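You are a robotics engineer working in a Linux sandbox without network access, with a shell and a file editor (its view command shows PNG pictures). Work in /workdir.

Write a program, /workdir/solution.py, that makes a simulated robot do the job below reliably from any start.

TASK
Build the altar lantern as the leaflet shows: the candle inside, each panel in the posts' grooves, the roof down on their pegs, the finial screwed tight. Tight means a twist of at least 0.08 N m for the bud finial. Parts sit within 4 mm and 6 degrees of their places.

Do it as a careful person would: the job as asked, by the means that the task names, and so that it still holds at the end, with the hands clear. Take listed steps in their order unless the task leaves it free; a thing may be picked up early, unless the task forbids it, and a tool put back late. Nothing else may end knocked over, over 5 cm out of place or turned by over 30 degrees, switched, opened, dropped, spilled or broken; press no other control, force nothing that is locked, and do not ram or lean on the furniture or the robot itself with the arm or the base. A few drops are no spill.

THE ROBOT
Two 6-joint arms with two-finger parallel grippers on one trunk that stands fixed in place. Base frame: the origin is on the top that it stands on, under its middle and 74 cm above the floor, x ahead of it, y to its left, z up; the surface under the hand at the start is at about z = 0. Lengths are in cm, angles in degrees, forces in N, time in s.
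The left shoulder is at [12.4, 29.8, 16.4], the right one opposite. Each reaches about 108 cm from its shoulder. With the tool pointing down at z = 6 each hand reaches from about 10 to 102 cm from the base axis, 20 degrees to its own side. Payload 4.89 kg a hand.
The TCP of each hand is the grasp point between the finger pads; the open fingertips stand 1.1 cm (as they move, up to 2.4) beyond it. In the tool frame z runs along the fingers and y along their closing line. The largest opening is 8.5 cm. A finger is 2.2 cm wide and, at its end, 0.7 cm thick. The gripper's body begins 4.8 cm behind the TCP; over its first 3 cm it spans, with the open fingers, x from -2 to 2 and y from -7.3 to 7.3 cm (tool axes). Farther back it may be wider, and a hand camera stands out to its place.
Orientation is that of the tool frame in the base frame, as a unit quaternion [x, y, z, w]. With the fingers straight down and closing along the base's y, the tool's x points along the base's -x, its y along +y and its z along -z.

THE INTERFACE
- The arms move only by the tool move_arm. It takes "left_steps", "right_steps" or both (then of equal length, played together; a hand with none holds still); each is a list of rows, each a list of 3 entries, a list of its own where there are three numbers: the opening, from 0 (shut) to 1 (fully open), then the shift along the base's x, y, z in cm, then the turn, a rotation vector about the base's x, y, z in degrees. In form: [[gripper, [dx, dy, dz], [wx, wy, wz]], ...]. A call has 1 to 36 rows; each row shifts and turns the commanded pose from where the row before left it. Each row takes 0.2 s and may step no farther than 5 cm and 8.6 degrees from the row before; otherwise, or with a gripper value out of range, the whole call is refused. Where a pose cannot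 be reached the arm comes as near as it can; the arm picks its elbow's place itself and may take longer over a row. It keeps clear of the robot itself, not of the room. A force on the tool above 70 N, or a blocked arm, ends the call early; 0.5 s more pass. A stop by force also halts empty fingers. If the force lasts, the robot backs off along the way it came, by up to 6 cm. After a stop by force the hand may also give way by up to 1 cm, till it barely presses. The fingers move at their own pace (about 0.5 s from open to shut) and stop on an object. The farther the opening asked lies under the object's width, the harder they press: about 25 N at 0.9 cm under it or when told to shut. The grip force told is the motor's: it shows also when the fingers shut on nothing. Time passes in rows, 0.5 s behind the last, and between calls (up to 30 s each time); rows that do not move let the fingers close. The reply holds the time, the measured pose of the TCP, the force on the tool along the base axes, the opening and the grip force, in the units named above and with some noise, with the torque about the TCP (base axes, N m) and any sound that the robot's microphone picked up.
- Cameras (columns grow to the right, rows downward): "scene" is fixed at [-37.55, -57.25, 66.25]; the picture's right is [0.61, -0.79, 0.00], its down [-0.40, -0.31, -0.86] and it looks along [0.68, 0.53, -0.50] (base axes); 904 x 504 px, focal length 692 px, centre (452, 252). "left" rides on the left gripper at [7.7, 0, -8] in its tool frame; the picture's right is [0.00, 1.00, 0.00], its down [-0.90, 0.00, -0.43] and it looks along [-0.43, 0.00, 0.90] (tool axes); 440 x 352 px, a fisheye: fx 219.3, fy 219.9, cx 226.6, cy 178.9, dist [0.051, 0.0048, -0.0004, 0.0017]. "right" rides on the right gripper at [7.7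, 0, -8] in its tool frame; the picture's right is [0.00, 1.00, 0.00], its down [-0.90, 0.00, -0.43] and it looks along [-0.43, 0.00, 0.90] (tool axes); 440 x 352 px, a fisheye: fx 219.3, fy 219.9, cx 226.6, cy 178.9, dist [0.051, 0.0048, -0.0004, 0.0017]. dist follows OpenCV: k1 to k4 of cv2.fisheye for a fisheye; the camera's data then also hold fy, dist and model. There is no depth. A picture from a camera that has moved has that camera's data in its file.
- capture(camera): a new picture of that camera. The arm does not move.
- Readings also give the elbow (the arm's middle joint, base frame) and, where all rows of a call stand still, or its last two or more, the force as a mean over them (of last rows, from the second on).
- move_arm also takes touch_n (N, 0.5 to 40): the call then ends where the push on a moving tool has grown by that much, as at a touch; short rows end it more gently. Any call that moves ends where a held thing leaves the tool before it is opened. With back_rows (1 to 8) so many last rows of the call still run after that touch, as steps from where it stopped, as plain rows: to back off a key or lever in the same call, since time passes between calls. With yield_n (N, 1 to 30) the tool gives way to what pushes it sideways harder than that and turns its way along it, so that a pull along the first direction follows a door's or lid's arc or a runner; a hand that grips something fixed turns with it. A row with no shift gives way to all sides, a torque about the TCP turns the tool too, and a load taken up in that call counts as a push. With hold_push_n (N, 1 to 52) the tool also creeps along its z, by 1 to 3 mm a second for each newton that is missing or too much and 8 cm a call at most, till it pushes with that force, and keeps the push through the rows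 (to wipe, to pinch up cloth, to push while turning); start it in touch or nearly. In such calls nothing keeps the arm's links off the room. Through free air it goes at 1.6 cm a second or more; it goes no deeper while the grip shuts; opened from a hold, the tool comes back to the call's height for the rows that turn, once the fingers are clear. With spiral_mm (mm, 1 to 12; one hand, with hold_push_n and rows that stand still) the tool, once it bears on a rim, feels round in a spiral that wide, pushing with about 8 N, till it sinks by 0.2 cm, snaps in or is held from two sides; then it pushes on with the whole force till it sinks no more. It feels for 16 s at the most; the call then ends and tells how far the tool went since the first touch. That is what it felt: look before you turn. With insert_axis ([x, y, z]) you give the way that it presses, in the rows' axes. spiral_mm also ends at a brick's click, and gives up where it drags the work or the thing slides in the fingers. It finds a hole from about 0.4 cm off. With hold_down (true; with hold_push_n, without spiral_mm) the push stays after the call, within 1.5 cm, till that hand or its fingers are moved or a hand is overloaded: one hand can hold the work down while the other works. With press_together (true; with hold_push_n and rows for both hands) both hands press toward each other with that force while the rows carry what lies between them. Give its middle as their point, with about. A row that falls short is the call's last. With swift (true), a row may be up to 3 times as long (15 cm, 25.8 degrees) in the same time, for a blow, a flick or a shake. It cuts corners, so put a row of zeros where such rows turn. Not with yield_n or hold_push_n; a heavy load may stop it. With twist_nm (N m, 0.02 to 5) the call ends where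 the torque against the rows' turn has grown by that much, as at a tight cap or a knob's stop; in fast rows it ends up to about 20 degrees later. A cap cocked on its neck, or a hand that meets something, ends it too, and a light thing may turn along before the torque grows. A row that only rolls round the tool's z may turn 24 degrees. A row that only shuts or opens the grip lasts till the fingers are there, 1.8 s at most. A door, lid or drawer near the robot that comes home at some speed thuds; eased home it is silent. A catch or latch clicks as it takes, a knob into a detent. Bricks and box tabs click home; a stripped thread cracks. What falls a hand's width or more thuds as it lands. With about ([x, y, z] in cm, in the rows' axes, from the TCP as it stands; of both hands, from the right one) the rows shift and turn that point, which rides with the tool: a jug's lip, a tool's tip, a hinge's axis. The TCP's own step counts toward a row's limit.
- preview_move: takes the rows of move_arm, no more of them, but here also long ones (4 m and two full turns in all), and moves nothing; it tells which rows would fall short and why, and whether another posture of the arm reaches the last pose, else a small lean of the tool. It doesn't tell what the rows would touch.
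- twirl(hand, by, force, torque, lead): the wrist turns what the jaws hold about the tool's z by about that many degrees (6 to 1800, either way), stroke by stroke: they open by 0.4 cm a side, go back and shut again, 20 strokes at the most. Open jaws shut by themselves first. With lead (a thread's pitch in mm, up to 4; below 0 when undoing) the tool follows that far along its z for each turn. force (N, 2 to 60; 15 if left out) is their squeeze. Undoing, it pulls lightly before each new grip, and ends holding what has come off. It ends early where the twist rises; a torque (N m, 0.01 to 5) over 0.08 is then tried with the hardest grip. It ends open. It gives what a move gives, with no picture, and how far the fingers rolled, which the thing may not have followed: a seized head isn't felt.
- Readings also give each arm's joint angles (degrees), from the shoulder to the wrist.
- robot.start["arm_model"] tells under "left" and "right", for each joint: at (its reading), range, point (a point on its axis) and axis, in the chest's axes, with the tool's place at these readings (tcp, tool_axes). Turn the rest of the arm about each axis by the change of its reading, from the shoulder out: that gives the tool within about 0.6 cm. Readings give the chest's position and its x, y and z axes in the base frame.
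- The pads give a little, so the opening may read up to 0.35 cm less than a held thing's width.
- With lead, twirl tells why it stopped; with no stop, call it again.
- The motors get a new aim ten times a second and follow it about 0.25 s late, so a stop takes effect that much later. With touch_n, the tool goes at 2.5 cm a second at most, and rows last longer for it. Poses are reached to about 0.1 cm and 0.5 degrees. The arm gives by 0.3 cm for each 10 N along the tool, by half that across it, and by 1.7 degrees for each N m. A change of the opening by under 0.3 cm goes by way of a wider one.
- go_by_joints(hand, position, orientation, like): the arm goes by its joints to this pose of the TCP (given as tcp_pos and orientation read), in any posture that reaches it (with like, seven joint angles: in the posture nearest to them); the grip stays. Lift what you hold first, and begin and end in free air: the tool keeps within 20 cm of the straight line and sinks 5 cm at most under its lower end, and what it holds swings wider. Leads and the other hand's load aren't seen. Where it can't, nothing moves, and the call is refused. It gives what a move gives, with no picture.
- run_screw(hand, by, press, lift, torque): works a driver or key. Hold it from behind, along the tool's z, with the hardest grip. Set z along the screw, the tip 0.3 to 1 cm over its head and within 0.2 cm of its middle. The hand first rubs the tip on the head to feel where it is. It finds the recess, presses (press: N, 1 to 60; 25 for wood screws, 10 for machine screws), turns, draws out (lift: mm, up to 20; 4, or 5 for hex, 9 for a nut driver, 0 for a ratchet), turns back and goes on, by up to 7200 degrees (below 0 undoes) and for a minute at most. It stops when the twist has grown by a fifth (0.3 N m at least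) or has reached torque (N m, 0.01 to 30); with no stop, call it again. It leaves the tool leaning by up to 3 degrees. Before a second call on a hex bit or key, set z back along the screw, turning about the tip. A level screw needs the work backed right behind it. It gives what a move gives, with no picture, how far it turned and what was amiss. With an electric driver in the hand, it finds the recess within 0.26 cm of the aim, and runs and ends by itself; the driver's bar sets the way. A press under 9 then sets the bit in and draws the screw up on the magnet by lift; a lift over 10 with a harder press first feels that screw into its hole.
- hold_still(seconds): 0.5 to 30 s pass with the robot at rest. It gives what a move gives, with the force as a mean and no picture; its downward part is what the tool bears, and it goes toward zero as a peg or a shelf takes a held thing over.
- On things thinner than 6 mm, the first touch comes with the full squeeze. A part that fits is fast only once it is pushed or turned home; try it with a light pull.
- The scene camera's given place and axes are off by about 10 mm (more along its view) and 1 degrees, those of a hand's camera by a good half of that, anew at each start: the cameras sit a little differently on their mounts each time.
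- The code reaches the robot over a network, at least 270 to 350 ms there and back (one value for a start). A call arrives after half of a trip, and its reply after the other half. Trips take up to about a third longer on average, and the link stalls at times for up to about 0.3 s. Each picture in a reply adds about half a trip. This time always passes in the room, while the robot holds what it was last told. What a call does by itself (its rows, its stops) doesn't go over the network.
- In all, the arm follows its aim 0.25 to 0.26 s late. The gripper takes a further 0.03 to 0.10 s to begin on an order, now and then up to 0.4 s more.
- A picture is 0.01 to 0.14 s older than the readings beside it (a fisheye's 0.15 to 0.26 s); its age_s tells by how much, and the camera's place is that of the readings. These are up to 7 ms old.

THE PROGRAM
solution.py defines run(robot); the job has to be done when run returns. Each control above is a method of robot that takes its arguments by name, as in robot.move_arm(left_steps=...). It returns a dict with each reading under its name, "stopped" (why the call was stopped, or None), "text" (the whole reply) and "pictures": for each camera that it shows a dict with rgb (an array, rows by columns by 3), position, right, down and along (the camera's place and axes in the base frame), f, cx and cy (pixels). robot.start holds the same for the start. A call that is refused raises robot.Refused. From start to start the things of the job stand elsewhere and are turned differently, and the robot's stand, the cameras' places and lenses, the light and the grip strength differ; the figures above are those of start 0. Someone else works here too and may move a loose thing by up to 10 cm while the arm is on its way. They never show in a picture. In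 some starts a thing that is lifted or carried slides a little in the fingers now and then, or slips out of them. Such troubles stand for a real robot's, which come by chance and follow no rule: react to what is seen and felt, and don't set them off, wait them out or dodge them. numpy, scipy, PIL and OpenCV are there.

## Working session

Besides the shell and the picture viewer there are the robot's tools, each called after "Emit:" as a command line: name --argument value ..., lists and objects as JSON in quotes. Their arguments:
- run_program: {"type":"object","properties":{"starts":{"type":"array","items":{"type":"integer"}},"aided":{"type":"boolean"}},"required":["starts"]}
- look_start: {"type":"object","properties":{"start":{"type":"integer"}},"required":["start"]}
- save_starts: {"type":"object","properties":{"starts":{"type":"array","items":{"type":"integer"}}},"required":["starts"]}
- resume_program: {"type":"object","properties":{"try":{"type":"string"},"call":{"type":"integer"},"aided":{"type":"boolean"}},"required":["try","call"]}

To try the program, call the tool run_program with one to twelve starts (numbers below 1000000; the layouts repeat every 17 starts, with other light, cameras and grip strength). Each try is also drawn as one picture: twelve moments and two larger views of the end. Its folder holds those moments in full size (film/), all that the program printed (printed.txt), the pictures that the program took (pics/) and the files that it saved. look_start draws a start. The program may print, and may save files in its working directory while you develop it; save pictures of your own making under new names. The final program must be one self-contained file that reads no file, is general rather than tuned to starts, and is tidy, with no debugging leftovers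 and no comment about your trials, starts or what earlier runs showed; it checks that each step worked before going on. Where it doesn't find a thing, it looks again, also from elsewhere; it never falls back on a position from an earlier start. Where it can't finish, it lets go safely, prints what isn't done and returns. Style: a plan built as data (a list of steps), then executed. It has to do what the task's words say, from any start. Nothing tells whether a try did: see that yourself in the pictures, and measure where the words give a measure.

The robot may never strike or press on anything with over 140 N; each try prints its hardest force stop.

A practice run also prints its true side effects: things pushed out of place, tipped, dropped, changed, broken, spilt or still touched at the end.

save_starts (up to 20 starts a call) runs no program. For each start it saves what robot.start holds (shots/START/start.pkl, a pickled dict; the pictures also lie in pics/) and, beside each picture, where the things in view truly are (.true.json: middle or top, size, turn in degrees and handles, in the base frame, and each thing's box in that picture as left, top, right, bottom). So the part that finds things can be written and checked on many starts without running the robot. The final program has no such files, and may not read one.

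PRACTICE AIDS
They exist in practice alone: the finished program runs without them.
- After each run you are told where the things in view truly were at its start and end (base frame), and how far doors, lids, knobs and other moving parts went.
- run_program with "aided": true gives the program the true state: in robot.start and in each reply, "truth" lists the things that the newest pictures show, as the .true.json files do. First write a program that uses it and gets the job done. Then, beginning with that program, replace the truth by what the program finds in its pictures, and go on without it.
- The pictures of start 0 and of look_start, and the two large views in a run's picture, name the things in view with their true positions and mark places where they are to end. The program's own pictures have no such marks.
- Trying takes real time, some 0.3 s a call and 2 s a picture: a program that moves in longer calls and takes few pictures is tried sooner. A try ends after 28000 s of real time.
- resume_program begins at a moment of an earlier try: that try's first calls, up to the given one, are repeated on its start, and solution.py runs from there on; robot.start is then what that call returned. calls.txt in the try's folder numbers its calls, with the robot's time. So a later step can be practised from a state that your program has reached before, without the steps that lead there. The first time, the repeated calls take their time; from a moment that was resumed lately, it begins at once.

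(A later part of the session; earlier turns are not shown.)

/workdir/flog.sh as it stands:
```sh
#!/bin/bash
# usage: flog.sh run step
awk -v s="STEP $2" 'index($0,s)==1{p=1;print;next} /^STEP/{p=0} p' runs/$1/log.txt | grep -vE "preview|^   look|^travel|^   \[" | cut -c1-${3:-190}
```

```bash
cd /workdir; ls runs | tail -20; ./flog.sh 034_start808 "post 4" 220
```

```text
031_start323
031_start325
031_start329
031_start330
032_start323
032_start325
032_start329
032_start330
033_start800
033_start801
033_start802
033_start803
033_start804
033_start805
034_start806
034_start807
034_start808
034_start809
034_start810
034_start811
STEP post 4 cpu 64
grasps [('l', array([10.,  0.]), 0, -1.8), ('r', array([0., 0.]), 0, -0.8), ('l', array([-180.,    0.]), 0, -0.6)] 12
approach left [10.  0.] 0 room 2.5 2.5
sight post rack 0.93 651 [-0.04 -0.01  0.    0.    0.    0.48]
held post [0.84 0.77 0.74 0.67 0.68 0.64 0.61 0.6 ] foot [-0.25  0.02 -0.03] turn [-0.06 -0.93 -2.11]
INJECT post 4 ('carry', (1, -0.02))
   dropped at [ 16.84   7.59  24.23 -25.07  -0.31   0.19] None
TROUBLE it slipped out of the fingers
locate seats [0.3, 0.3, 0.32]
locate trial 0.75 [22.45  3.75  1.92] [-0.84  0.52  0.14] False
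locate trial 0.71 [22.63  3.6   1.89] [-0.84  0.52  0.17] False
locate trial 0.74 [22.43  3.74  2.01] [-0.84  0.52  0.15] False
locate trial 0.73 [22.67  3.59  1.95] [-0.84  0.52  0.17] False
locate trial 0.72 [22.68  3.59  1.95] [-0.84  0.52  0.17] False
locate trial 0.66 [22.66  3.58  1.9 ] [-0.84  0.52  0.16] False
locate trial 0.72 [22.68  3.59  1.9 ] [-0.84  0.52  0.17] False
locate trial 0.71 [22.67  3.6   1.9 ] [-0.84  0.52  0.17] False
locate trial 0.72 [22.67  3.6   1.92] [-0.84  0.52  0.17] False
locate trial 0.73 [22.62  3.62  1.94] [-0.84  0.52  0.16] False
locate trial 0.73 [22.15  3.91  2.03] [-0.85  0.52  0.11] False
locate trial 0.72 [22.61  3.61  1.92] [-0.84  0.52  0.16] False
locate trial 0.83 [22.83  3.49  1.89] [ 0.84 -0.52 -0.17] False
locate trial 0.74 [22.83  3.48  1.89] [ 0.84 -0.52 -0.17] False
locate trial 0.84 [22.84  3.49  1.92] [ 0.84 -0.52 -0.17] False
locate trial 0.84 [22.84  3.49  1.92] [ 0.84 -0.52 -0.17] False
locate trial 0.85 [22.85  3.49  1.91] [ 0.84 -0.52 -0.17] False
locate trial 0.8 [22.84  3.49  1.84] [ 0.84 -0.52 -0.17] False
locate trial 0.85 [22.87  3.49  1.87] [ 0.84 -0.52 -0.17] False
locate trial 0.94 [22.84  3.47  1.89] [ 0.84 -0.52 -0.17] False
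locate trial 0.92 [22.84  3.48  1.9 ] [ 0.84 -0.52 -0.18] False
locate trial 0.91 [22.84  3.48  1.9 ] [ 0.84 -0.52 -0.18] False
locate trial 0.92 [22.84  3.49  1.89] [ 0.84 -0.52 -0.18] False
locate trial 0.83 [22.83  3.49  1.9 ] [ 0.84 -0.52 -0.17] False
locate trial 0.13 [ -7.97 -39.64   4.59] [-0.57  0.31  0.76] False
locate trial 0.11 [ -8.   -39.62   4.65] [-0.58  0.34  0.74] False
locate trial 0.09 [ -8.06 -39.54   4.69] [-0.57  0.3   0.77] False
locate trial 0.12 [ -7.92 -39.79   4.73] [-0.57  0.38  0.73] False
locate trial 0.13 [ -8.04 -39.64   4.55] [-0.56  0.31  0.77] False
locate trial 0.1 [ -8.15 -39.26   4.44] [-0.54  0.24  0.81] False
locate trial 0.09 [ -7.98 -39.54   4.63] [-0.57  0.29  0.77] False
locate trial 0.08 [ -7.86 -39.83   4.81] [-0.58  0.34  0.74] False
locate trial 0.07 [ -7.84 -40.05   5.13] [-0.58  0.32  0.74] False
locate trial 0.1 [ -8.02 -39.5    4.61] [-0.57  0.3   0.77] False
locate trial 0.1 [ -7.91 -39.58   4.78] [-0.59  0.31  0.75] False
locate trial 0.11 [ -7.9  -39.83   4.72] [-0.57  0.38  0.73] False
locate trial 0.12 [ -8.92 -38.76   4.72] [ 0.55 -0.33 -0.77] False
locate trial 0.1 [ -8.83 -39.17   5.12] [ 0.56 -0.21 -0.8 ] False
locate trial 0.17 [ -8.95 -38.46   4.66] [ 0.61 -0.35 -0.71] False
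locate trial 0.12 [ -8.36 -39.57   5.25] [ 0.55 -0.39 -0.74] False
locate trial 0.1 [ -8.67 -39.44   5.16] [ 0.54 -0.3  -0.78] False
locate trial 0.15 [ -8.65 -39.28   5.01] [ 0.55 -0.5  -0.68] False
locate trial 0.12 [ -8.59 -39.61   5.15] [ 0.5  -0.39 -0.77] False
locate trial 0.12 [ -8.41 -39.63   5.28] [ 0.52 -0.41 -0.74] False
locate trial 0.13 [ -8.99 -38.53   4.59] [ 0.57 -0.35 -0.74] False
locate trial 0.11 [ -8.7  -39.33   5.14] [ 0.56 -0.27 -0.78] False
locate trial 0.08 [ -8.63 -39.5    5.28] [ 0.55 -0.31 -0.78] False
locate trial 0.16 [ -9.01 -38.61   4.63] [ 0.55 -0.36 -0.75] False
locate trial 0.24 [ 34.16 -30.55  11.09] [-0.44  0.03  0.9 ] False
locate trial 0.25 [ 34.03 -29.78  10.47] [-0.34 -0.11  0.93] False
locate trial 0.12 [ 34.96 -30.67  12.15] [-0.44  0.09  0.89] False
locate trial 0.15 [ 35.18 -30.39  12.03] [-0.44  0.09  0.89] False
locate trial 0.26 [ 33.86 -29.47  10.51] [-0.37 -0.04  0.93] False
locate trial 0.18 [ 34.   -30.27  11.13] [-0.41  0.    0.91] False
locate trial 0.22 [ 34.12 -30.68  11.08] [-0.45  0.01  0.89] False
locate trial 0.19 [ 35.21 -30.32  11.96] [-0.43  0.06  0.9 ] False
locate trial 0.22 [ 34.24 -30.28  11.52] [-0.35  0.01  0.94] False
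locate trial 0.18 [ 35.06 -30.49  11.92] [-0.44  0.06  0.89] False
locate trial 0.26 [ 34.08 -29.97  10.24] [-0.34 -0.06  0.94] False
locate trial 0.21 [ 33.94 -30.25  11.25] [-0.41  0.    0.91] False
locate trial 0.15 [ 35.11 -30.17  11.91] [ 0.4  -0.17 -0.9 ] False
locate trial 0.22 [ 33.55 -30.56  10.96] [ 0.42  0.05 -0.9 ] False
locate trial 0.18 [ 34.79 -30.88  11.92] [ 0.46 -0.04 -0.88] False
locate trial 0.17 [ 35.19 -30.28  12.01] [ 0.46 -0.09 -0.89] False
locate trial 0.13 [ 35.   -30.52  11.94] [ 0.43 -0.12 -0.89] False
locate trial 0.14 [ 35.07 -30.55  12.01] [ 0.44 -0.09 -0.89] False
locate trial 0.13 [ 35.09 -30.44  11.86] [ 0.45 -0.04 -0.89] False
locate trial 0.1 [ 35.04 -30.56  11.97] [ 0.44 -0.1  -0.89] False
locate trial 0.14 [ 33.86 -30.72  11.7 ] [ 0.42 -0.17 -0.89] False
locate trial 0.17 [ 35.07 -30.52  11.89] [ 0.44 -0.09 -0.89] False
locate trial 0.19 [ 34.73 -30.91  11.86] [ 0.46 -0.06 -0.89] False
locate trial 0.19 [ 35.2  -30.26  11.92] [ 0.44 -0.08 -0.89] False
LOCATE post 0.94 [22.84  3.47  1.89] [ 0.84 -0.52 -0.17]
   TRUE [22.9, 3.5, 1.9] tilt 100 off 0.06 found carrier None
grasps [('l', array([-172.55,   45.  ]), 180, 2.9), ('l', array([-172.55,   45.  ]), 180, 3.1), ('l', array([-172.55,   60.  ]), 180, 3.1)] 29
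grasps [('l', array([-172.55,   45.  ]), 180, 2.9), ('l', array([-172.55,   45.  ]), 180, 3.1), ('l', array([-172.55,   60.  ]), 180, 3.1)] 29
approach left [-172.55   45.  ] 180 room 2.5 2.4
sight post 0.96 91 [ 0.01 -0.02  0.03 -0.12 -0.02 -3.42]
held post [0.8  0.76 0.56] foot [ 0.04 -0.02  0.  ] turn [0.23 0.15 0.15]
held post [0.87 0.81 0.68] foot [ 0.02 -0.04  0.01] turn [-0.49  0.08 -0.71]
sight post rack 0.91 518 [0.02 0.02 0.   0.   0.   0.57]
PROBE post [0. 0. 0.]
ENTRY True foot mm [ 0.1   0.01 19.01]
PUSHED 0 foot mm [ 0.21 -0.13 18.71]
PUSHED 2 foot mm [ 0.28 -0.24 19.12]
PUSHED -4 foot mm [ 0.24 -0.6  18.79]
PUSHED 6 foot mm [ 0.07 -0.61 19.21]
PUSHED -8 foot mm [-0.02 -0.83 18.73]
held post [0.89 0.82 0.6 ] foot [ 0.01 -0.05  0.01] turn [-1.38  0.1  -1.66]
sight post rack 0.93 513 [-0.03 -0.02  0.    0.    0.   -0.23]
PROBE post [0. 0. 0.]
ENTRY True foot mm [ 0.71  0.09 19.04]
PUSHED 0 foot mm [ 0.44  0.07 18.72]
PUSHED 2 foot mm [ 0.56 -0.08 18.81]
PUSHED -4 foot mm [ 0.31 -0.26 18.64]
PUSHED 6 foot mm [ 0.54  0.06 19.2 ]
PUSHED -8 foot mm [-0.19  0.05 18.43]
held post [0.88 0.82 0.62] foot [ 0.   -0.05  0.03] turn [-1.85  0.06 -2.17]
sight post rack 0.93 516 [-0.02  0.03  0.    0.    0.   -0.04]
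PROBE post [0.71 0.71 0.  ]
ENTRY False foot mm [ 0.75 -0.29 22.31]
PUSHED 0 foot mm [ 0.75 -0.29 22.31]
PUSHED 2 foot mm [ 0.67 -1.18 19.9 ]
PUSHED -4 foot mm [ 0.96 -0.68 19.95]
PUSHED 6 foot mm [ 0.37 -0.63 19.79]
PUSHED -8 foot mm [ 0.79 -0.58 19.87]
held post [0.89 0.81 0.58] foot [ 0.01 -0.05  0.02] turn [-1.87  0.13 -2.21]
sight post rack 0.93 513 [-0.   -0.    0.    0.    0.    0.04]
PROBE post [-0.71 -0.71  0.  ]
ENTRY False foot mm [ 0.59  0.6  19.37]
PUSHED 0 foot mm [ 0.59  0.6  19.37]
PUSHED 2 foot mm [ 1.13  0.15 18.93]
PUSHED -4 foot mm [ 1.16  0.14 18.72]
PUSHED 6 foot mm [ 1.52  0.61 19.22]
PUSHED -8 foot mm [ 1.3   0.45 18.51]
held post [0.9  0.81 0.6 ] foot [ 0.01 -0.05  0.02] turn [-1.69  0.17 -2.04]
sight post rack 0.93 514 [-0.01 -0.    0.    0.    0.    0.05]
PROBE post [-0.71  0.71  0.  ]
ENTRY False foot mm [-0.31  0.14 21.18]
PUSHED 0 foot mm [-0.04 -0.08 21.42]
PUSHED 2 foot mm [ 1.22 -0.71 18.7 ]
PUSHED -4 foot mm [ 1.07 -0.69 18.63]
PUSHED 6 foot mm [ 1.44 -0.44 19.32]
PUSHED -8 foot mm [ 0.81 -0.52 18.8 ]
held post [0.89 0.83 0.64] foot [ 0.01 -0.05  0.02] turn [-1.79  0.18 -2.14]
sight post rack 0.93 510 [-0.04  0.02  0.    0.    0.    0.  ]
PROBE post [ 0.71 -0.71  0.  ]
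ENTRY True foot mm [-0.01 -0.1  19.16]
PUSHED 0 foot mm [ 0.59 -0.24 18.65]
PUSHED 2 foot mm [ 0.75  0.04 18.73]
PUSHED -4 foot mm [ 1.18 -0.05 18.49]
PUSHED 6 foot mm [ 1.42 -0.05 19.08]
PUSHED -8 foot mm [ 1.65 -0.19 18.81]
held post [0.86 0.82 0.62] foot [ 0.09 -0.04 -0.04] turn [-2.06  0.68 -2.38]
sight post rack 0.93 515 [ 0.03 -0.04  0.    0.    0.    0.28]
PROBE post [0. 2. 0.]
ENTRY False foot mm [ 1.47 -2.05 19.68]
PUSHED 0 foot mm [ 1.6  -2.11 19.75]
PUSHED 2 foot mm [ 2.   -2.22 19.71]
PUSHED -4 foot mm [ 2.14 -2.31 19.64]
PUSHED 6 foot mm [ 2.5  -2.2  19.73]
PUSHED -8 foot mm [ 2.63 -2.42 19.98]
held post [0.86 0.8  0.76] foot [ 0.14 -0.04 -0.08] turn [-2.1   1.02 -2.41]
sight post rack 0.91 512 [0.02 0.   0.   0.   0.   0.07]
PROBE post [-0. -2.  0.]
ENTRY True foot mm [ 0.52  0.58 19.27]
PUSHED 0 foot mm [ 0.43  1.06 18.7 ]
PUSHED 2 foot mm [ 0.52  0.78 18.83]
PUSHED -4 foot mm [ 0.52  0.75 18.63]
PUSHED 6 foot mm [ 0.56  0.64 18.98]
PUSHED -8 foot mm [ 0.42  0.44 18.63]
held post [0.89 0.81 0.64] foot [ 0.14 -0.03 -0.08] turn [-3.15  1.   -3.38]
sight post rack 0.92 518 [ 0.02 -0.05  0.    0.    0.    0.14]
PROBE post [-2.  0.  0.]
held post [0.89 0.82 0.6 ] foot [ 0.08 -0.02  0.  ] turn [-2.33  0.45 -2.45]
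PROBE post [0. 0. 0.]
ENTRY False foot mm [0.63 0.   0.42]
HOME True foot mm [ 0.24 -0.11 -0.18]
TROUBLE the left arm was stopped: out of reach
grasps [('l', array([-169.11,   45.  ]), 180, -0.0), ('l', array([-169.11,   60.  ]), 180, 0.2), ('r', array([-169.11,   60.  ]), 180, 1.9)] 29
grasps [('l', array([-169.11,   45.  ]), 180, -0.0), ('l', array([-169.11,   60.  ]), 180, 0.2), ('r', array([-169.11,   60.  ]), 180, 1.9)] 29
approach left [-169.11   45.  ] 180 room 2.5 2.5
sight post 0.90 101 [-0.01  0.   -0.05 -0.14 -0.03  1.57]
held post [0.83 0.74 0.6 ] foot [ 0.08 -0.02 -0.03] turn [-2.02  0.58 -2.17]
held post [0.87 0.72 0.52] foot [ 0.01 -0.03 -0.05] turn [-3.09  0.57 -3.36]
sight post rack 0.92 484 [-0.   -0.03  0.    0.    0.    0.02]
PROBE post [0. 0. 0.]
ENTRY True foot mm [-0.14 -1.52 18.65]
PUSHED 0 foot mm [-0.55 -0.89 18.15]
PUSHED 2 foot mm [-0.13 -0.56 18.06]
PUSHED -4 foot mm [-0.22 -0.79 16.86]
PUSHED 6 foot mm [-0.12 -1.59 16.01]
PUSHED -8 foot mm [-0.13 -1.49 13.82]
held post [0.91 0.81 0.66] foot [ 0.02 -0.01  0.02] turn [-1.93  0.38 -2.11]
PROBE post [0. 0. 0.]
ENTRY True foot mm [0.37 0.49 0.51]
HOME True foot mm [0.37 0.49 0.51]
TROUBLE the left arm was stopped: out of reach
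grasps [('l', array([-170.65,   45.  ]), 180, 0.0), ('l', array([-170.65,   45.  ]), 180, 2.8), ('l', array([-170.65,   60.  ]), 180, 3.0)] 29
grasps [('l', array([-170.65,   45.  ]), 180, 0.0), ('l', array([-170.65,   45.  ]), 180, 2.8), ('l', array([-170.65,   60.  ]), 180, 3.0)] 29
approach left [-170.65   45.  ] 180 room 2.5 2.5
sight post 0.89 102 [ 0.01 -0.03  0.01 -0.14 -0.02  1.43]
held post [0.84 0.76 0.64] foot [0.03 0.   0.01] turn [-0.49  0.16 -0.42]
held post [0.89 0.8  0.54] foot [-0.01 -0.01  0.06] turn [-0.6  -0.06 -0.56]
sight post rack 0.92 507 [-0.23 -0.23  0.    0.    0.    2.12]
PROBE post [0. 0. 0.]
ENTRY True foot mm [ 0.8   0.54 18.55]
PUSHED 0 foot mm [ 0.86  0.31 18.23]
PUSHED 2 foot mm [ 1.16  0.4  18.14]
PUSHED -4 foot mm [ 1.36  0.18 17.1 ]
PUSHED 6 foot mm [ 0.92  0.01 15.64]
PUSHED -8 foot mm [ 0.82  0.4  10.33]
held post [0.88 0.75 0.54] foot [ 0.01 -0.    0.01] turn [-0.82  0.34 -0.88]
PROBE post [0. 0. 0.]
ENTRY True foot mm [-0.4   0.61  0.3 ]
HOME True foot mm [-0.4   0.61  0.3 ]
TROUBLE the left arm was stopped: out of reach
grasps [('l', array([-172.06,   45.  ]), 180, -0.3), ('l', array([-172.06,   60.  ]), 180, -0.3), ('l', array([-172.06,   45.  ]), 180, -0.3)] 25
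grasps [('l', array([-172.06,   45.  ]), 180, -0.3), ('l', array([-172.06,   60.  ]), 180, -0.3), ('l', array([-172.06,   45.  ]), 180, -0.3)] 25
approach left [-172.06   45.  ] 180 room 2.5 2.5
sight post 0.87 98 [-0.02 -0.09 -0.16 -0.16 -0.02 -2.11]
held post [0.93 0.8  0.55] foot [-0.05 -0.   -0.  ] turn [ 2.35 -0.14  2.38]
held post [0.85 0.82 0.55] foot [-0.08 -0.01  0.04] turn [-1.05 -0.44 -1.08]
sight post rack 0.90 530 [-0.28 -0.16  0.    0.    0.    3.8 ]
PROBE post [0. 0. 0.]
ENTRY True foot mm [ 0.54 -0.42 17.92]
PUSHED 0 foot mm [ 0.93 -0.48 17.77]
PUSHED 2 foot mm [ 1.71 -0.28 18.09]
PUSHED -4 foot mm [ 1.9  -0.39 17.77]
PUSHED 6 foot mm [ 1.84 -0.2  18.08]
PUSHED -8 foot mm [ 1.79 -0.4  17.44]
held post [0.84 0.8  0.62] foot [-0.02 -0.01 -0.01] turn [-2.27  0.05 -2.32]
sight post rack 0.92 503 [ 0.02 -0.01  0.    0.    0.    0.  ]
PROBE post [0. 0. 0.]
ENTRY True foot mm [ 0.57 -0.09 17.94]
PUSHED 0 foot mm [ 0.52 -0.3  17.62]
PUSHED 2 foot mm [ 0.88  0.03 17.83]
PUSHED -4 foot mm [ 0.92 -0.32 17.32]
PUSHED 6 foot mm [ 0.91  0.04 17.95]
PUSHED -8 foot mm [-0.09  0.5  13.11]
HOME True foot mm [-0.19 -0.3   0.16]
grasps [('l', array([10.,  0.]), 0, -1.9), ('r', array([0., 0.]), 0, -1.2), ('l', array([-180.,    0.]), 0, -1.1)] 12
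approach left [10.  0.] 0 room 2.5 2.5
sight post rack 0.85 536 [-0.13 -0.01  0.    0.    0.    0.02]
held post [0.52 0.46 0.4  0.42 0.41 0.41 0.4  0.4 ] foot [-0.04 -0.02 -0.02] turn [ 0.05 -0.08  2.77]
held post [0.55 0.42 0.42 0.41 0.42 0.43 0.41 0.41] foot [-0.02 -0.03 -0.03] turn [0.07 0.03 2.87]
sight base 0.93 670 [0.12 0.1  0.   0.   0.   1.24]
PROBE post [0. 0. 0.]
ENTRY True foot mm [-0.05 -0.61 19.2 ]
PUSHED 0 foot mm [-0.17 -0.47 18.9 ]
PUSHED 2 foot mm [-0.19 -0.3  19.  ]
PUSHED -4 foot mm [ 0.03 -0.28 18.5 ]
PUSHED 6 foot mm [ 0.04 -0.48 19.2 ]
PUSHED -8 foot mm [ 0.07 -0.28 16.6 ]
held post [0.54 0.43 0.44 0.43 0.4  0.41 0.4  0.39] foot [-0.06 -0.03  0.01] turn [ 0.08 -0.09  2.97]
sight base 0.95 709 [-0.04  0.04  0.    0.    0.    0.37]
PROBE post [0. 0. 0.]
ENTRY True foot mm [ 0.08 -0.08 19.  ]
PUSHED 0 foot mm [-0.67 -0.07 18.8 ]
PUSHED 2 foot mm [-0.72 -0.11 18.9 ]
PUSHED -4 foot mm [-0.86 -0.08 18.5 ]
PUSHED 6 foot mm [-1.18 -0.33 19.1 ]
PUSHED -8 foot mm [-1.21 -0.14 16.  ]
held post [0.57 0.45 0.45 0.46 0.43 0.42 0.38 0.38] foot [-0.13 -0.03  0.06] turn [ 0.1  -0.37  4.88]
sight base 0.94 709 [-0.04 -0.03  0.    0.    0.    0.37]
PROBE post [0.71 0.71 0.  ]
ENTRY True foot mm [-0.2  -0.26 20.3 ]
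PUSHED 0 foot mm [-0.51 -0.3  20.3 ]
PUSHED 2 foot mm [-0.91 -0.26 20.2 ]
PUSHED -4 foot mm [-1.32  0.12 19.9 ]
PUSHED 6 foot mm [-1.   -0.18 19.9 ]
PUSHED -8 foot mm [-1.44  0.34 19.9 ]
held post [0.56 0.45 0.44 0.45 0.39 0.41 0.37 0.38] foot [-0.21 -0.03 -0.13] turn [ 0.13 -0.72  4.26]
sight base 0.95 686 [-0.01  0.01  0.    0.    0.   -0.01]
PROBE post [-0.71 -0.71  0.  ]
ENTRY True foot mm [-0.41 -0.08 19.99]
PUSHED 0 foot mm [ 0.02  0.32 18.7 ]
PUSHED 2 foot mm [ 0.06  0.51 18.9 ]
PUSHED -4 foot mm [-0.04  0.32 18.5 ]
PUSHED 6 foot mm [-0.39  0.36 18.99]
PUSHED -8 foot mm [-0.19  0.62 18.  ]
held post [0.55 0.49 0.44 0.43 0.4  0.4  0.39 0.38] foot [-0.27 -0.03 -0.1 ] turn [ 0.16 -0.94  3.2 ]
sight base 0.92 707 [-0.13  0.07  0.    0.    0.    1.12]
PROBE post [-0.71  0.71  0.  ]
ENTRY True foot mm [ 0.42 -0.72 19.07]
PUSHED 0 foot mm [ 0.33 -0.89 18.87]
PUSHED 2 foot mm [-0.08 -0.71 18.87]
PUSHED -4 foot mm [-0.17 -0.8  18.47]
PUSHED 6 foot mm [-0.26 -0.61 18.97]
PUSHED -8 foot mm [-0.03 -0.75 16.27]
held post [0.53 0.47 0.43 0.41 0.4  0.39 0.38 0.38] foot [-0.31 -0.05 -0.09] turn [ 0.18 -1.05  2.52]
sight base 0.96 708 [-0.09  0.01  0.    0.    0.    0.15]
PROBE post [ 0.71 -0.71  0.  ]
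ENTRY True foot mm [-1.    0.63 18.86]
PUSHED 0 foot mm [-1.08  0.54 18.67]
PUSHED 2 foot mm [-1.22  0.57 18.76]
PUSHED -4 foot mm [-1.03  0.54 18.36]
PUSHED 6 foot mm [-1.54  0.57 18.86]
PUSHED -8 foot mm [-0.7   0.72 13.27]
HOME True foot mm [-0.22  0.86  1.07]
sight base 0.86 770 [-0.01  0.    0.    0.    0.    0.03]
INSPECT post 0.59 161 [ 0.05  0.01 -0.04 -0.01  0.33  1.15]
```

```bash
cd /workdir; cat t28.py; awk -v s="STEP post 4" 'index($0,s)==1{p=1;print;next} /^STEP/{p=0} p' runs/034_start808/log.txt | grep -n -B6 -A2 "TROUBLE" | cut -c1-420
```

```text
from cases import *
def losses(run):
    L=open(f'runs/{run}/log.txt').read().split('\n'); out=[]; looks=[]; step=None
    for i,l in enumerate(L):
        if l.startswith('STEP'): step=l[5:].split(' cpu')[0]
        if l.startswith('TROUBLE') or l.startswith('STEP'): looks=[]
        if l.startswith('   look #'): looks.append(int(l[9:]))
        if l.startswith('   TRUE') and looks: out.append((step,list(looks),eval(l[8:l.index(']')+1]),l))
    return out
if __name__=='__main__':
    rows=[]
    for a in sys.argv[1:]:
        run,k=a.split(':'); step,looks,c,l=losses(run)[int(k)]; print(a,step,looks,l)
        b,part,V=at_look(run,looks[0],len(looks))
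        rows.append(np.hstack([crop(v,np.ascontiguousarray(v.raw[:,:,::-1]),c,w=120,h=100,z=3) for v in (V*4)[:4]]))
    cv2.imwrite('view/a.png',np.vstack(rows))
23-held post [0.84 0.77 0.74 0.67 0.68 0.64 0.61 0.6 ] foot [-0.25  0.02 -0.03] turn [-0.06 -0.93 -2.11]
24-INJECT post 4 ('carry', (1, -0.02))
25-   dropped at [ 16.84   7.59  24.23 -25.07  -0.31   0.19] None
26-   [467] l 2r  pose=[ 16.84   7.59  24.21 -25.07  -0.2    0.16] miss=[ 0.   0.  -0.2] F=[ 0.4  0.7 -1.5] w=0.89 g=0.1  
27-   [469] l 2r  pose=[ 16.84   7.59  24.21 -25.07  -0.2    0.16] miss=[ 0.   0.  -0.2] F=[ 0.   0.1 -0.2] w=3.44 g=0.1  
28-   [471] l 7r  pose=[ 16.97   7.59  29.73 -25.07  -0.2    0.16] miss=[ 1.3  0.  -2.9] F=[-0.3  0.1  0.2] w=3.44 g=0.1  
29:TROUBLE it slipped out of the fingers
30-travel left [ 16.97   7.59  41.73 -25.07  -0.2    0.16] room 2.5
31-   [473] l 6r  pose=[ 17.17   7.44  41.25 -25.07  -0.2    0.16] miss=[ 2.  -1.5 -4.8] F=[ 0.   1.1 -0.7] w=3.44 g=0.0  
--
345-   [743] l 7r {'touch_n': 4} pose=[ 25.76   1.91   2.96 -30.67  -6.85 -54.66] miss=[1.25 1.66 1.6 ] F=[0.4 0.  0. ] w=2.0 g=38.4  ['the left wrist leant on something, up to 34 N', 'hardest press of base, trunk or arm so far: 34 N']
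346-ENTRY False foot mm [0.63 0.   0.42]
347-   [744] l 3r {'touch_n': 5} pose=[ 25.72   1.92   2.9  -30.67  -6.85 -54.66] miss=[ 0.85  1.76 11.4 ] F=[ 0.3  0.  -0.7] w=2.0 g=38.2 stopped in row 2 (left hand): the force on the tool changed by as much as was asked; the commanded pose now lies on the row's line, as far along as th ['the left wrist leant on something, up to 12 N', 'hardest press of base, trunk or arm so far: 34 N']
348-HOME True foot mm [ 0.24 -0.11 -0.18]
349-   [746] l 2r  pose=[ 25.66   1.98   2.91 -30.67  -6.85 -54.66] miss=[0.25 2.36 0.1 ] F=[ 0.2  0.4 -0.6] w=4.07 g=0.0  ['the left wrist leant on something, up to 5 N', 'hardest press of base, trunk or arm so far: 34 N']
350-   [748] l 6r  pose=[ 25.72   2.05   7.89 -30.69  -6.83 -54.56] miss=[0.85 3.06 0.2 ] F=[ 0.3  0.  -0.5] w=4.07 g=0.0  ['hardest press of base, trunk or arm so far: 34 N']
351:TROUBLE the left arm was stopped: out of reach
352-grasps [('l', array([-169.11,   45.  ]), 180, -0.0), ('l', array([-169.11,   60.  ]), 180, 0.2), ('r', array([-169.11,   60.  ]), 180, 1.9)] 29
353-grasps [('l', array([-169.11,   45.  ]), 180, -0.0), ('l', array([-169.11,   60.  ]), 180, 0.2), ('r', array([-169.11,   60.  ]), 180, 1.9)] 29
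--
409-   [812] l 2r {'touch_n': 6} pose=[ 23.89   2.83   3.99 -31.66  -1.23 -54.65] miss=[ 2.76 -1.25  0.71] F=[ 0.5  0.9 -0.6] w=2.01 g=38.8  ['hardest press of base, trunk or arm so far: 34 N']
410-   [815] l 8r {'touch_n': 4} pose=[ 23.96   2.89   3.31 -31.66  -1.23 -54.65] miss=[ 3.46 -0.65  2.42] F=[ 0.1 -0.2  0.3] w=2.01 g=38.4 stopped in row 8 (left hand): the force on the tool changed by as much as was asked; the commanded pose now lies on the row's line, as far along as th ['hardest press of base, trunk or arm so far: 34 N']
411-ENTRY True foot mm [0.37 0.49 0.51]
412-HOME True foot mm [0.37 0.49 0.51]
413-   [816] l 2r  pose=[ 23.96   2.89   3.31 -31.66  -1.23 -54.65] miss=[ 3.46 -0.65  0.  ] F=[0.1 0.1 0. ] w=4.04 g=0.1  ['hardest press of base, trunk or arm so far: 34 N']
414-   [819] l 6r  pose=[ 23.89   2.74   7.78 -31.66  -1.23 -54.65] miss=[ 2.76 -2.15 -1.5 ] F=[ 0.  -0.8 -0.1] w=4.1 g=0.1  ['hardest press of base, trunk or arm so far: 34 N']
415:TROUBLE the left arm was stopped: out of reach
416-grasps [('l', array([-170.65,   45.  ]), 180, 0.0), ('l', array([-170.65,   45.  ]), 180, 2.8), ('l', array([-170.65,   60.  ]), 180, 3.0)] 29
417-grasps [('l', array([-170.65,   45.  ]), 180, 0.0), ('l', array([-170.65,   45.  ]), 180, 2.8), ('l', array([-170.65,   60.  ]), 180, 3.0)] 29
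--
474-   [885] l 2r {'touch_n': 6} pose=[ 23.93   2.85   3.94 -32.37   0.55 -55.1 ] miss=[ 1.07 -0.69  1.55] F=[-0.8  0.3  1.5] w=2.02 g=38.4  ['hardest press of base, trunk or arm so far: 34 N']
475-   [888] l 7r {'touch_n': 4} pose=[ 23.9    2.85   3.3  -32.34   0.48 -54.98] miss=[ 0.77 -0.69  2.67] F=[-0.5 -0.2  1.7] w=2.02 g=38.9 stopped in row 7 (left hand): the force on the tool changed by as much as was asked; the commanded pose now lies on the row's line, as far along as th ['hardest press of base, trunk or arm so far: 34 N']
476-ENTRY True foot mm [-0.4   0.61  0.3 ]
477-HOME True foot mm [-0.4   0.61  0.3 ]
478-   [889] l 2r  pose=[ 23.87   2.88   3.3  -32.34   0.48 -54.98] miss=[ 0.47 -0.39  0.  ] F=[ 0.  -1.2  0.7] w=4.04 g=0.1  ['hardest press of base, trunk or arm so far: 34 N']
479-   [891] l 6r  pose=[ 23.87   2.92   7.74 -32.34   0.48 -54.98] miss=[ 0.47  0.01 -1.8 ] F=[-0.3  0.8  0.4] w=4.04 g=0.1  ['hardest press of base, trunk or arm so far: 34 N']
480:TROUBLE the left arm was stopped: out of reach
481-grasps [('l', array([-172.06,   45.  ]), 180, -0.3), ('l', array([-172.06,   60.  ]), 180, -0.3), ('l', array([-172.06,   45.  ]), 180, -0.3)] 25
482-grasps [('l', array([-172.06,   45.  ]), 180, -0.3), ('l', array([-172.06,   60.  ]), 180, -0.3), ('l', array([-172.06,   45.  ]), 180, -0.3)] 25
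```

```bash
cd /workdir; awk -v s="STEP post 4" 'index($0,s)==1{p=1;print;next} /^STEP/{p=0} p' runs/034_start808/log.txt > /tmp/p4.txt; sed -n '128,150p;318,350p' /tmp/p4.txt | cut -c1-330
```

```text
   [538] l 2r {'touch_n': 6} pose=[ 25.59   1.86   7.19 -31.09  -3.17 -54.96] miss=[-0.15 -0.4   1.61] F=[-0.3 -0.1 -0.4] w=3.95 g=0.1  
   [539] l 2r {'touch_n': 6} pose=[ 25.67   1.92   6.88 -31.09  -3.17 -54.96] miss=[0.08 0.36 1.18] F=[-0.4 -0.6 -0.1] w=3.95 g=0.0  
   [540] l 2r {'touch_n': 6} pose=[ 25.58   1.85   6.73 -31.09  -3.17 -54.96] miss=[-0.75  0.29  1.91] F=[-0.5  0.   0.9] w=3.95 g=0.1  
   [542] l 2r {'touch_n': 6} pose=[ 25.67   1.78   6.74 -31.09  -3.17 -54.96] miss=[-0.49 -0.34  2.6 ] F=[0.  0.1 0.1] w=3.95 g=0.0  
   [543] l 2r {'touch_n': 6} pose=[ 25.65   1.77   6.63 -31.09  -3.17 -54.96] miss=[-0.62 -0.92  2.16] F=[ 0.7 -0.1  0. ] w=3.95 g=0.0  
   [544] l 2r {'touch_n': 6} pose=[ 25.67   1.92   6.61 -31.09  -3.17 -54.96] miss=[-0.51  0.01  1.75] F=[-0.9  0.6  0.3] w=3.95 g=0.0  
   [546] l 6r {'touch_n': 6} pose=[ 25.64   1.95   3.76 -31.1   -3.21 -55.11] miss=[-0.81  0.31  2.48] F=[-0.3  1.6  0.5] w=3.95 g=0.0  
   [547] l 2r {'touch_n': 6} pose=[ 25.61   1.87   3.57 -31.09  -3.17 -54.96] miss=[-1.27  0.38  2.76] F=[-0.2  0.4 -0.4] w=3.95 g=0.2  
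   [548] l 2r {'touch_n': 6} pose=[ 25.6    1.88   3.37 -31.09  -3.17 -54.96] miss=[-1.78  0.72  3.04] F=[ 0.   0.4 -0.3] w=3.95 g=0.1  
   [550] l 2r {'touch_n': 6} pose=[ 25.83   1.84   3.02 -31.09  -3.17 -54.96] miss=[0.04 0.63 1.95] F=[ 0.7 -0.3 -0.6] w=3.95 g=0.1  
   [551] l 2r {'touch_n': 6} pose=[ 25.62   1.79   2.95 -31.09  -3.17 -54.96] miss=[-0.37  0.12  2.32] F=[-0.5  0.1  0.7] w=3.95 g=0.0  
   [552] l 2r {'touch_n': 6} pose=[ 25.66   1.85   2.92 -31.09  -3.17 -54.96] miss=[-0.3   0.32  2.52] F=[ 0.2 -0.3  0.6] w=3.95 g=0.1  
   [554] l 2r  pose=[ 25.69   1.83   2.87 -31.25  -3.41 -55.05] miss=[0.   0.12 2.02] F=[-0.2  0.2  1. ] w=2.0 g=37.9  
   [556] l 7r  pose=[ 25.66   1.74   5.84 -31.23  -3.44 -55.15] miss=[-0.3  -0.78  1.72] F=[-0.6 -0.4  0.4] w=2.0 g=38.2  
   look #53
held post [0.8  0.76 0.56] foot [ 0.04 -0.02  0.  ] turn [0.23 0.15 0.15]
travel left [ 15.4    8.44  15.09 -27.37   0.05  45.15] room 2.4
   [562] l 23r  pose=[ 15.39   8.67  15.45 -27.51   0.13  45.02] miss=[-0.06  2.27  3.63] F=[-0.1  0.1 -1.1] w=2.0 g=37.8  
   look #54
held post [0.87 0.81 0.68] foot [ 0.02 -0.04  0.01] turn [-0.49  0.08 -0.71]
sight post rack 0.91 518 [0.02 0.02 0.   0.   0.   0.57]
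PROBE post [0. 0. 0.]
   [565] l 4r {'touch_n': 6} pose=[ 15.44   8.27  14.57 -27.51   0.13  45.02] miss=[-0.34 -1.93 -0.9 ] F=[ 0.2 -0.1 -0.5] w=2.0 g=38.5  
   [714] l 5r {'hold_push_n': 7, 'insert_axis': [0, 0, -1]} pose=[ 15.47   8.39  11.83 -30.52   0.22  45.95] miss=[  1.08 -14.94  -0.2 ] F=[1.1 0.9 6.1] w=2.0 g=37.6  ["left hand out of reach, approached as far as the arm can: row 2 (row 2: the arm would meet the robot's body; short by 0.0 cm and 2.0 degrees)"]
PUSHED -4 foot mm [ 0.52  0.75 18.63]
   [716] l 5r {'hold_push_n': 7, 'insert_axis': [0, 0, -1]} pose=[ 15.37   8.25  11.86 -24.64   0.2   46.11] miss=[  0.92 -14.92   0.3 ] F=[-0.7  2.2  8.6] w=2.0 g=37.7  
PUSHED 6 foot mm [ 0.56  0.64 18.98]
   [717] l 5r {'hold_push_n': 7, 'insert_axis': [0, 0, -1]} pose=[ 15.44   8.35  11.83 -30.47   0.32  45.92] miss=[  0.68 -15.95  -0.3 ] F=[-1.   1.3  7.3] w=2.0 g=37.4  ["left hand out of reach, approached as far as the arm can: row 2 (row 2: the arm would meet the robot's body; short by 0.1 cm and 2.0 degrees)"]
PUSHED -8 foot mm [ 0.42  0.44 18.63]
   [719] l 5r  pose=[ 15.41   8.42  13.74 -30.31   0.34  45.76] miss=[  0.38 -15.25  -1.25] F=[0.1 0.2 0.1] w=2.0 g=37.6  
   look #62
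held post [0.89 0.81 0.64] foot [ 0.14 -0.03 -0.08] turn [-3.15  1.   -3.38]
sight post rack 0.92 518 [ 0.02 -0.05  0.    0.    0.    0.14]
PROBE post [-2.  0.  0.]
   [721] l 2r {'touch_n': 6} pose=[ 15.46   8.47  13.4  -31.28   0.48  45.7 ] miss=[  1.45 -15.76  -0.98] F=[-0.5  0.3 -0.5] w=2.0 g=37.8  
   [722] l 2r {'touch_n': 6} pose=[ 15.33   8.5   12.99 -31.28   0.48  45.7 ] miss=[  1.15 -15.87  -1.32] F=[ 0.3 -0.8  0.7] w=2.0 g=37.7  
   [724] l 2r {'touch_n': 6} pose=[ 15.24   8.51  12.61 -31.28   0.48  45.7 ] miss=[  0.22 -15.93  -1.54] F=[-0.1  0.  -0.8] w=2.0 g=38.0  
   [725] l 2r {'touch_n': 6} pose=[ 15.24   8.5   12.61 -31.28   0.48  45.7 ] miss=[ -0.54 -16.11   1.83] F=[ 0.1  0.  -0.7] w=2.0 g=38.7  ["left hand out of reach, approached as far as the arm can: row 1 (row 1: the arm would meet the robot's body; short by 0.4 cm and 0.0 degrees)"]
travel left [ 25.7    1.96   6.41 -30.64  -7.97 -54.11] room 2.5
   [731] l 24r  pose=[ 25.75   1.69   6.3  -30.6   -8.01 -54.24] miss=[ 0.49 -2.75 -1.07] F=[-0.2  0.3 -0.9] w=2.0 g=37.8  
   look #63
held post [0.89 0.82 0.6 ] foot [ 0.08 -0.02  0.  ] turn [-2.33  0.45 -2.45]
PROBE post [0. 0. 0.]
   [733] l 3r {'touch_n': 6} pose=[ 25.84   2.12   5.72 -30.5   -6.93 -54.75] miss=[1.49 1.56 0.26] F=[0.4 0.4 0.2] w=2.0 g=38.4  
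   [734] l 3r {'touch_n': 6} pose=[ 25.64   2.06   5.07 -30.5   -6.93 -54.75] miss=[0.47 2.51 0.82] F=[ 0.  -0.5 -0.7] w=2.0 g=38.3  
   [736] l 3r {'touch_n': 6} pose=[ 25.75   1.92   4.33 -30.5   -6.93 -54.75] miss=[0.94 1.88 0.76] F=[-0.6  0.9  0.1] w=2.0 g=37.4  
   [737] l 3r {'touch_n': 6} pose=[ 25.75   1.9    3.53 -30.52  -6.9  -54.65] miss=[1.19 1.32 0.04] F=[ 0.4 -0.4 -1. ] w=2.0 g=37.8  ['the left wrist leant on something, up to 7 N']
   [738] l 2r {'touch_n': 6} pose=[ 25.76   2.07   3.59 -30.52  -6.9  -54.65] miss=[ 1.54  2.51 -0.07] F=[ 0.5 -0.2  0.4] w=2.0 g=37.4  ['the left wrist leant on something, up to 5 N']
   [740] l 2r {'touch_n': 6} pose=[ 25.64   1.95   3.62 -30.52  -6.9  -54.65] miss=[ 0.68  2.16 -0.  ] F=[-0.9 -0.1 -1. ] w=2.0 g=37.7  
   [741] l 2r {'touch_n': 6} pose=[ 25.64   1.95   3.62 -30.52  -6.9  -54.65] miss=[0.05 2.06 0.01] F=[0.1 0.6 0.1] w=2.0 g=38.1  
   [743] l 7r {'touch_n': 4} pose=[ 25.76   1.91   2.96 -30.67  -6.85 -54.66] miss=[1.25 1.66 1.6 ] F=[0.4 0.  0. ] w=2.0 g=38.4  ['the left wrist leant on something, up to 34 N', 'hardest press of base, trunk or arm so far: 34 N']
ENTRY False foot mm [0.63 0.   0.42]
   [744] l 3r {'touch_n': 5} pose=[ 25.72   1.92   2.9  -30.67  -6.85 -54.66] miss=[ 0.85  1.76 11.4 ] F=[ 0.3  0.  -0.7] w=2.0 g=38.2 stopped in row 2 (left hand): the force on the tool changed by as much as was asked; the commanded pose now lies on the row's line, as far along as th ['the left wrist leant on something, up to 1
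HOME True foot mm [ 0.24 -0.11 -0.18]
   [746] l 2r  pose=[ 25.66   1.98   2.91 -30.67  -6.85 -54.66] miss=[0.25 2.36 0.1 ] F=[ 0.2  0.4 -0.6] w=4.07 g=0.0  ['the left wrist leant on something, up to 5 N', 'hardest press of base, trunk or arm so far: 34 N']
   [748] l 6r  pose=[ 25.72   2.05   7.89 -30.69  -6.83 -54.56] miss=[0.85 3.06 0.2 ] F=[ 0.3  0.  -0.5] w=4.07 g=0.0  ['hardest press of base, trunk or arm so far: 34 N']
```

```bash
cd /workdir; cat cases.py mock.py | head -120; tail -30 runs/034_start808/printed.txt | cut -c1-400
```

```text
"""Cases of lost parts: name -> (builder, part, views, true centre)."""
from mock import *
from rv import Shot
import json
def cam(p):
    T = np.eye(4); T[:3, :3] = Rotation.from_matrix(np.transpose([p['right'], p['down'], p['along']])).as_matrix(); T[:3, 3] = p['position']; return T
def from_pics(run, twin, step, ks, width=1.7):
    O = load(twin); L = open(f'runs/{twin}/log.txt').read().split('STEP ' + step)[1]
    k = int(L.split('look #')[1].split()[0]); o = O[k]; b = setup(o, O); b.cells = o['cells']
    part = next(p for p in b.parts if p.kind == 'panel' and not p.rides_on(b.things['base']))
    b.seats[part] += [b.seats[part][0], Seat(b.things['base'], next(s.local for s in PLAN if s.name == step), 10)]
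    b.lose(part)
    fs = sorted(glob.glob(f'runs/{run}/pics/*.png')); fs = [f for f in fs if not f.split('/')[-1].startswith('000')]
    V = []
    for k in ks:
        p = json.load(open(fs[k][:-3] + 'json')); p['rgb'] = cv2.imread(fs[k])[:, :, ::-1]
        side = fs[k].split('_')[-1][:-4]; ref = [x for x in O if x['side'] == side][-1]; b.active = b.arms[side == 'left']
        v = View(p, cam(p) @ np.linalg.inv(cam(ref['pic'])) @ ref['tool'], Part('mount', ref['mount'], solids=[]), width, MAST); v.raw = p['rgb']; V.append(v)
    return b, part, V
def last_lost(run, n=4):
    O = load(run); first = len(O) - next(k for k in range(1, 999) if O[-k - 1]['lost'] != O[-1]['lost'])
    return at_look(run, first, n, O)
def at_look(run, first, n=4, O=None):
    O = O or load(run); o = O[first]
    b = setup(o, O); b.missing = [b.parts[i] for i in o['lost']]; b.cells = o['cells']
    b.seats = {p: [Seat(None if k is None else b.parts[k], l, e) for k, l, e in ss] for p, ss in zip(b.parts, o['seats'])}
    b.active = b.arms[o['side'] == 'left']
    return b, b.missing[-1], [Shot(x).view for x in O[first:first + n]]
CASES = {
 '329': lambda: (*from_pics('030_start329', '031_start329', 'panel 2', range(66, 70)), (30.7, 16.7, 7.0)),
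 '325': lambda: (*from_pics('030_start325', '031_start325', 'panel 3', range(67, 71)), (36.5, 12.5, 2.5)),
 '323': lambda: (*from_pics('030_start323', '031_start323', 'panel 1', range(60, 64)), (26, 2, 0.3)),
 '308': lambda: (*last_lost('024_start308'), (37.5, 25.6, 6.4)),
 '309': lambda: (*lost_state('024_start309'), (36.1, 14.3, 3.8)),
 '307': lambda: (*lost_state('023_start307'), (40.2, 2, 0.9)),
 '306': lambda: (*lost_state('024_start306'), (24.4, 0.7, 0.3)),
 'p306': lambda: (*lost_state('023_start306'), (31.3, 7.3, 1.4)),
 'p304': lambda: (*lost_state('023_start304'), (3.2, 5.9, 1.0)),
}
def crop(v, im, pt, w=120, h=100, z=2.6):
    return cv2.resize(cv2.getRectSubPix(im, (w, h), tuple(map(float, v.project(np.array(pt, float))))), None, fx=z, fy=z, interpolation=cv2.INTER_NEAREST)
def gray(a, lo, hi): return cv2.applyColorMap(np.clip((a - lo) / (hi - lo) * 255, 0, 255).astype(np.uint8), cv2.COLORMAP_TURBO)
# planning only: exact arms, places and clutter from a saved look of a dev run
import lib, pickle, sys, time, os, glob
from lib import *
from rv import load
L = []
lib.log = lambda *a: L.append(' '.join(map(str, a))); lib.trace = lambda *a: None
class Mock:
    Refused = KeyError
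    def __init__(s, O):
        r = {}
        for k, p in (('left', O[7]['tool']), ('right', O[3]['tool'])):
            r.update({k + '_tcp_pos': p[:3, 3], k + '_orientation': Rotation.from_matrix(p[:3, :3]).as_quat(), k + '_contact_force': [0, 0, 0], k + '_width': 8.5})
        s.start = dict(r, arm_model={'left': {'point': [[6, 42, 0]]}, 'right': {'point': [[6, -42, 0]]}}, stopped=None, text=''); s.now = dict(s.start); s.rows = 0
    def move_arm(s, **kw):
        k = 'left' if 'left_steps' in kw else 'right'
        p = np.array(s.now[k + '_tcp_pos'], float); R = Rotation.from_quat(s.now[k + '_orientation'])
        for g, d, w in kw[k + '_steps']: p += d; R = Rotation.from_rotvec(w, degrees=True) * R; s.rows += 1
        s.now = dict(s.now, **{k + '_tcp_pos': p, k + '_orientation': R.as_quat(), k + '_width': g * 8.5}); return s.now
    def preview_move(s, **kw): return s.now
def setup(o, O):
    b = Builder(Mock(O))
    for p, (k, l, c) in zip(b.parts, o['parts']):
        p.local = l.copy(); p.carrier = None if c is None else b.arms[o['side'] == 'left'].hand if c == 'hand' else b.parts[c]
    b.missing = []; b.clutter = o['clutter']
    R, Lf = b.arms; top = apply(b.things['base'].pose, 26 * UP)
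    for a in b.arms: b.make_way(a); b.look = lambda a: 1; b.look_at(a, top - 23 * UP, 32, a.swing(tool_pose(top, 0))[0] + np.array([150, 170, 130, 110, 90, 0]))
    return b
def lost_state(run, n=4):
    """The builder as it was at the first looks for a lost part, and those views."""
    from rv import Shot
    O = load(run); first = next(i for i, o in enumerate(O) if i > 28 and o['lost'] and (o['lost'][0] > 5 or o['seats'][o['lost'][0]])); o = O[first]
    b = setup(o, O); b.missing = [b.parts[i] for i in o['lost']]; b.cells = o['cells']
    b.seats = {p: [Seat(None if k is None else b.parts[k], l, e) for k, l, e in ss] for p, ss in zip(b.parts, o['seats'])}
    b.active = b.arms[o['side'] == 'left']
    return b, b.missing[0], [Shot(x).view for x in O[first:first + n]]
def final_state(run):
    O = load(run); o = O[-1]; b = setup(o, O); b.missing = [b.parts[i] for i in o['lost']]; b.cells = o['cells']
    b.seats = {p: [Seat(None if k is None else b.parts[k], l, e) for k, l, e in ss] for p, ss in zip(b.parts, o['seats'])}
    b.active = b.arms[o['side'] == 'left']
    from rv import Shot
    n = next(k for k in range(1, 99) if O[-k - 1]['lost'] != o['lost'])
    return b, b.missing[-1], [Shot(x).view for x in O[-min(n, 8):]]
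post 4: it slipped out of the fingers
post 4: the left arm was stopped: out of reach
post 4: the left arm was stopped: out of reach
post 4: the left arm was stopped: out of reach
panel 1: it slipped out of the fingers
panel 2: it slipped out of the fingers
panel 3: it slipped out of the fingers
panel 3: no arm can take the panel to its place
panel 3: no arm can take the panel to its place
panel 3: no arm can take the panel to its place
panel 3: no arm can take the panel to its place
Stopped: panel 3 failed 5 times. Not done: panel 3, panel 4, panel 5, panel 6, roof, finial on its stud, finial tight.
```

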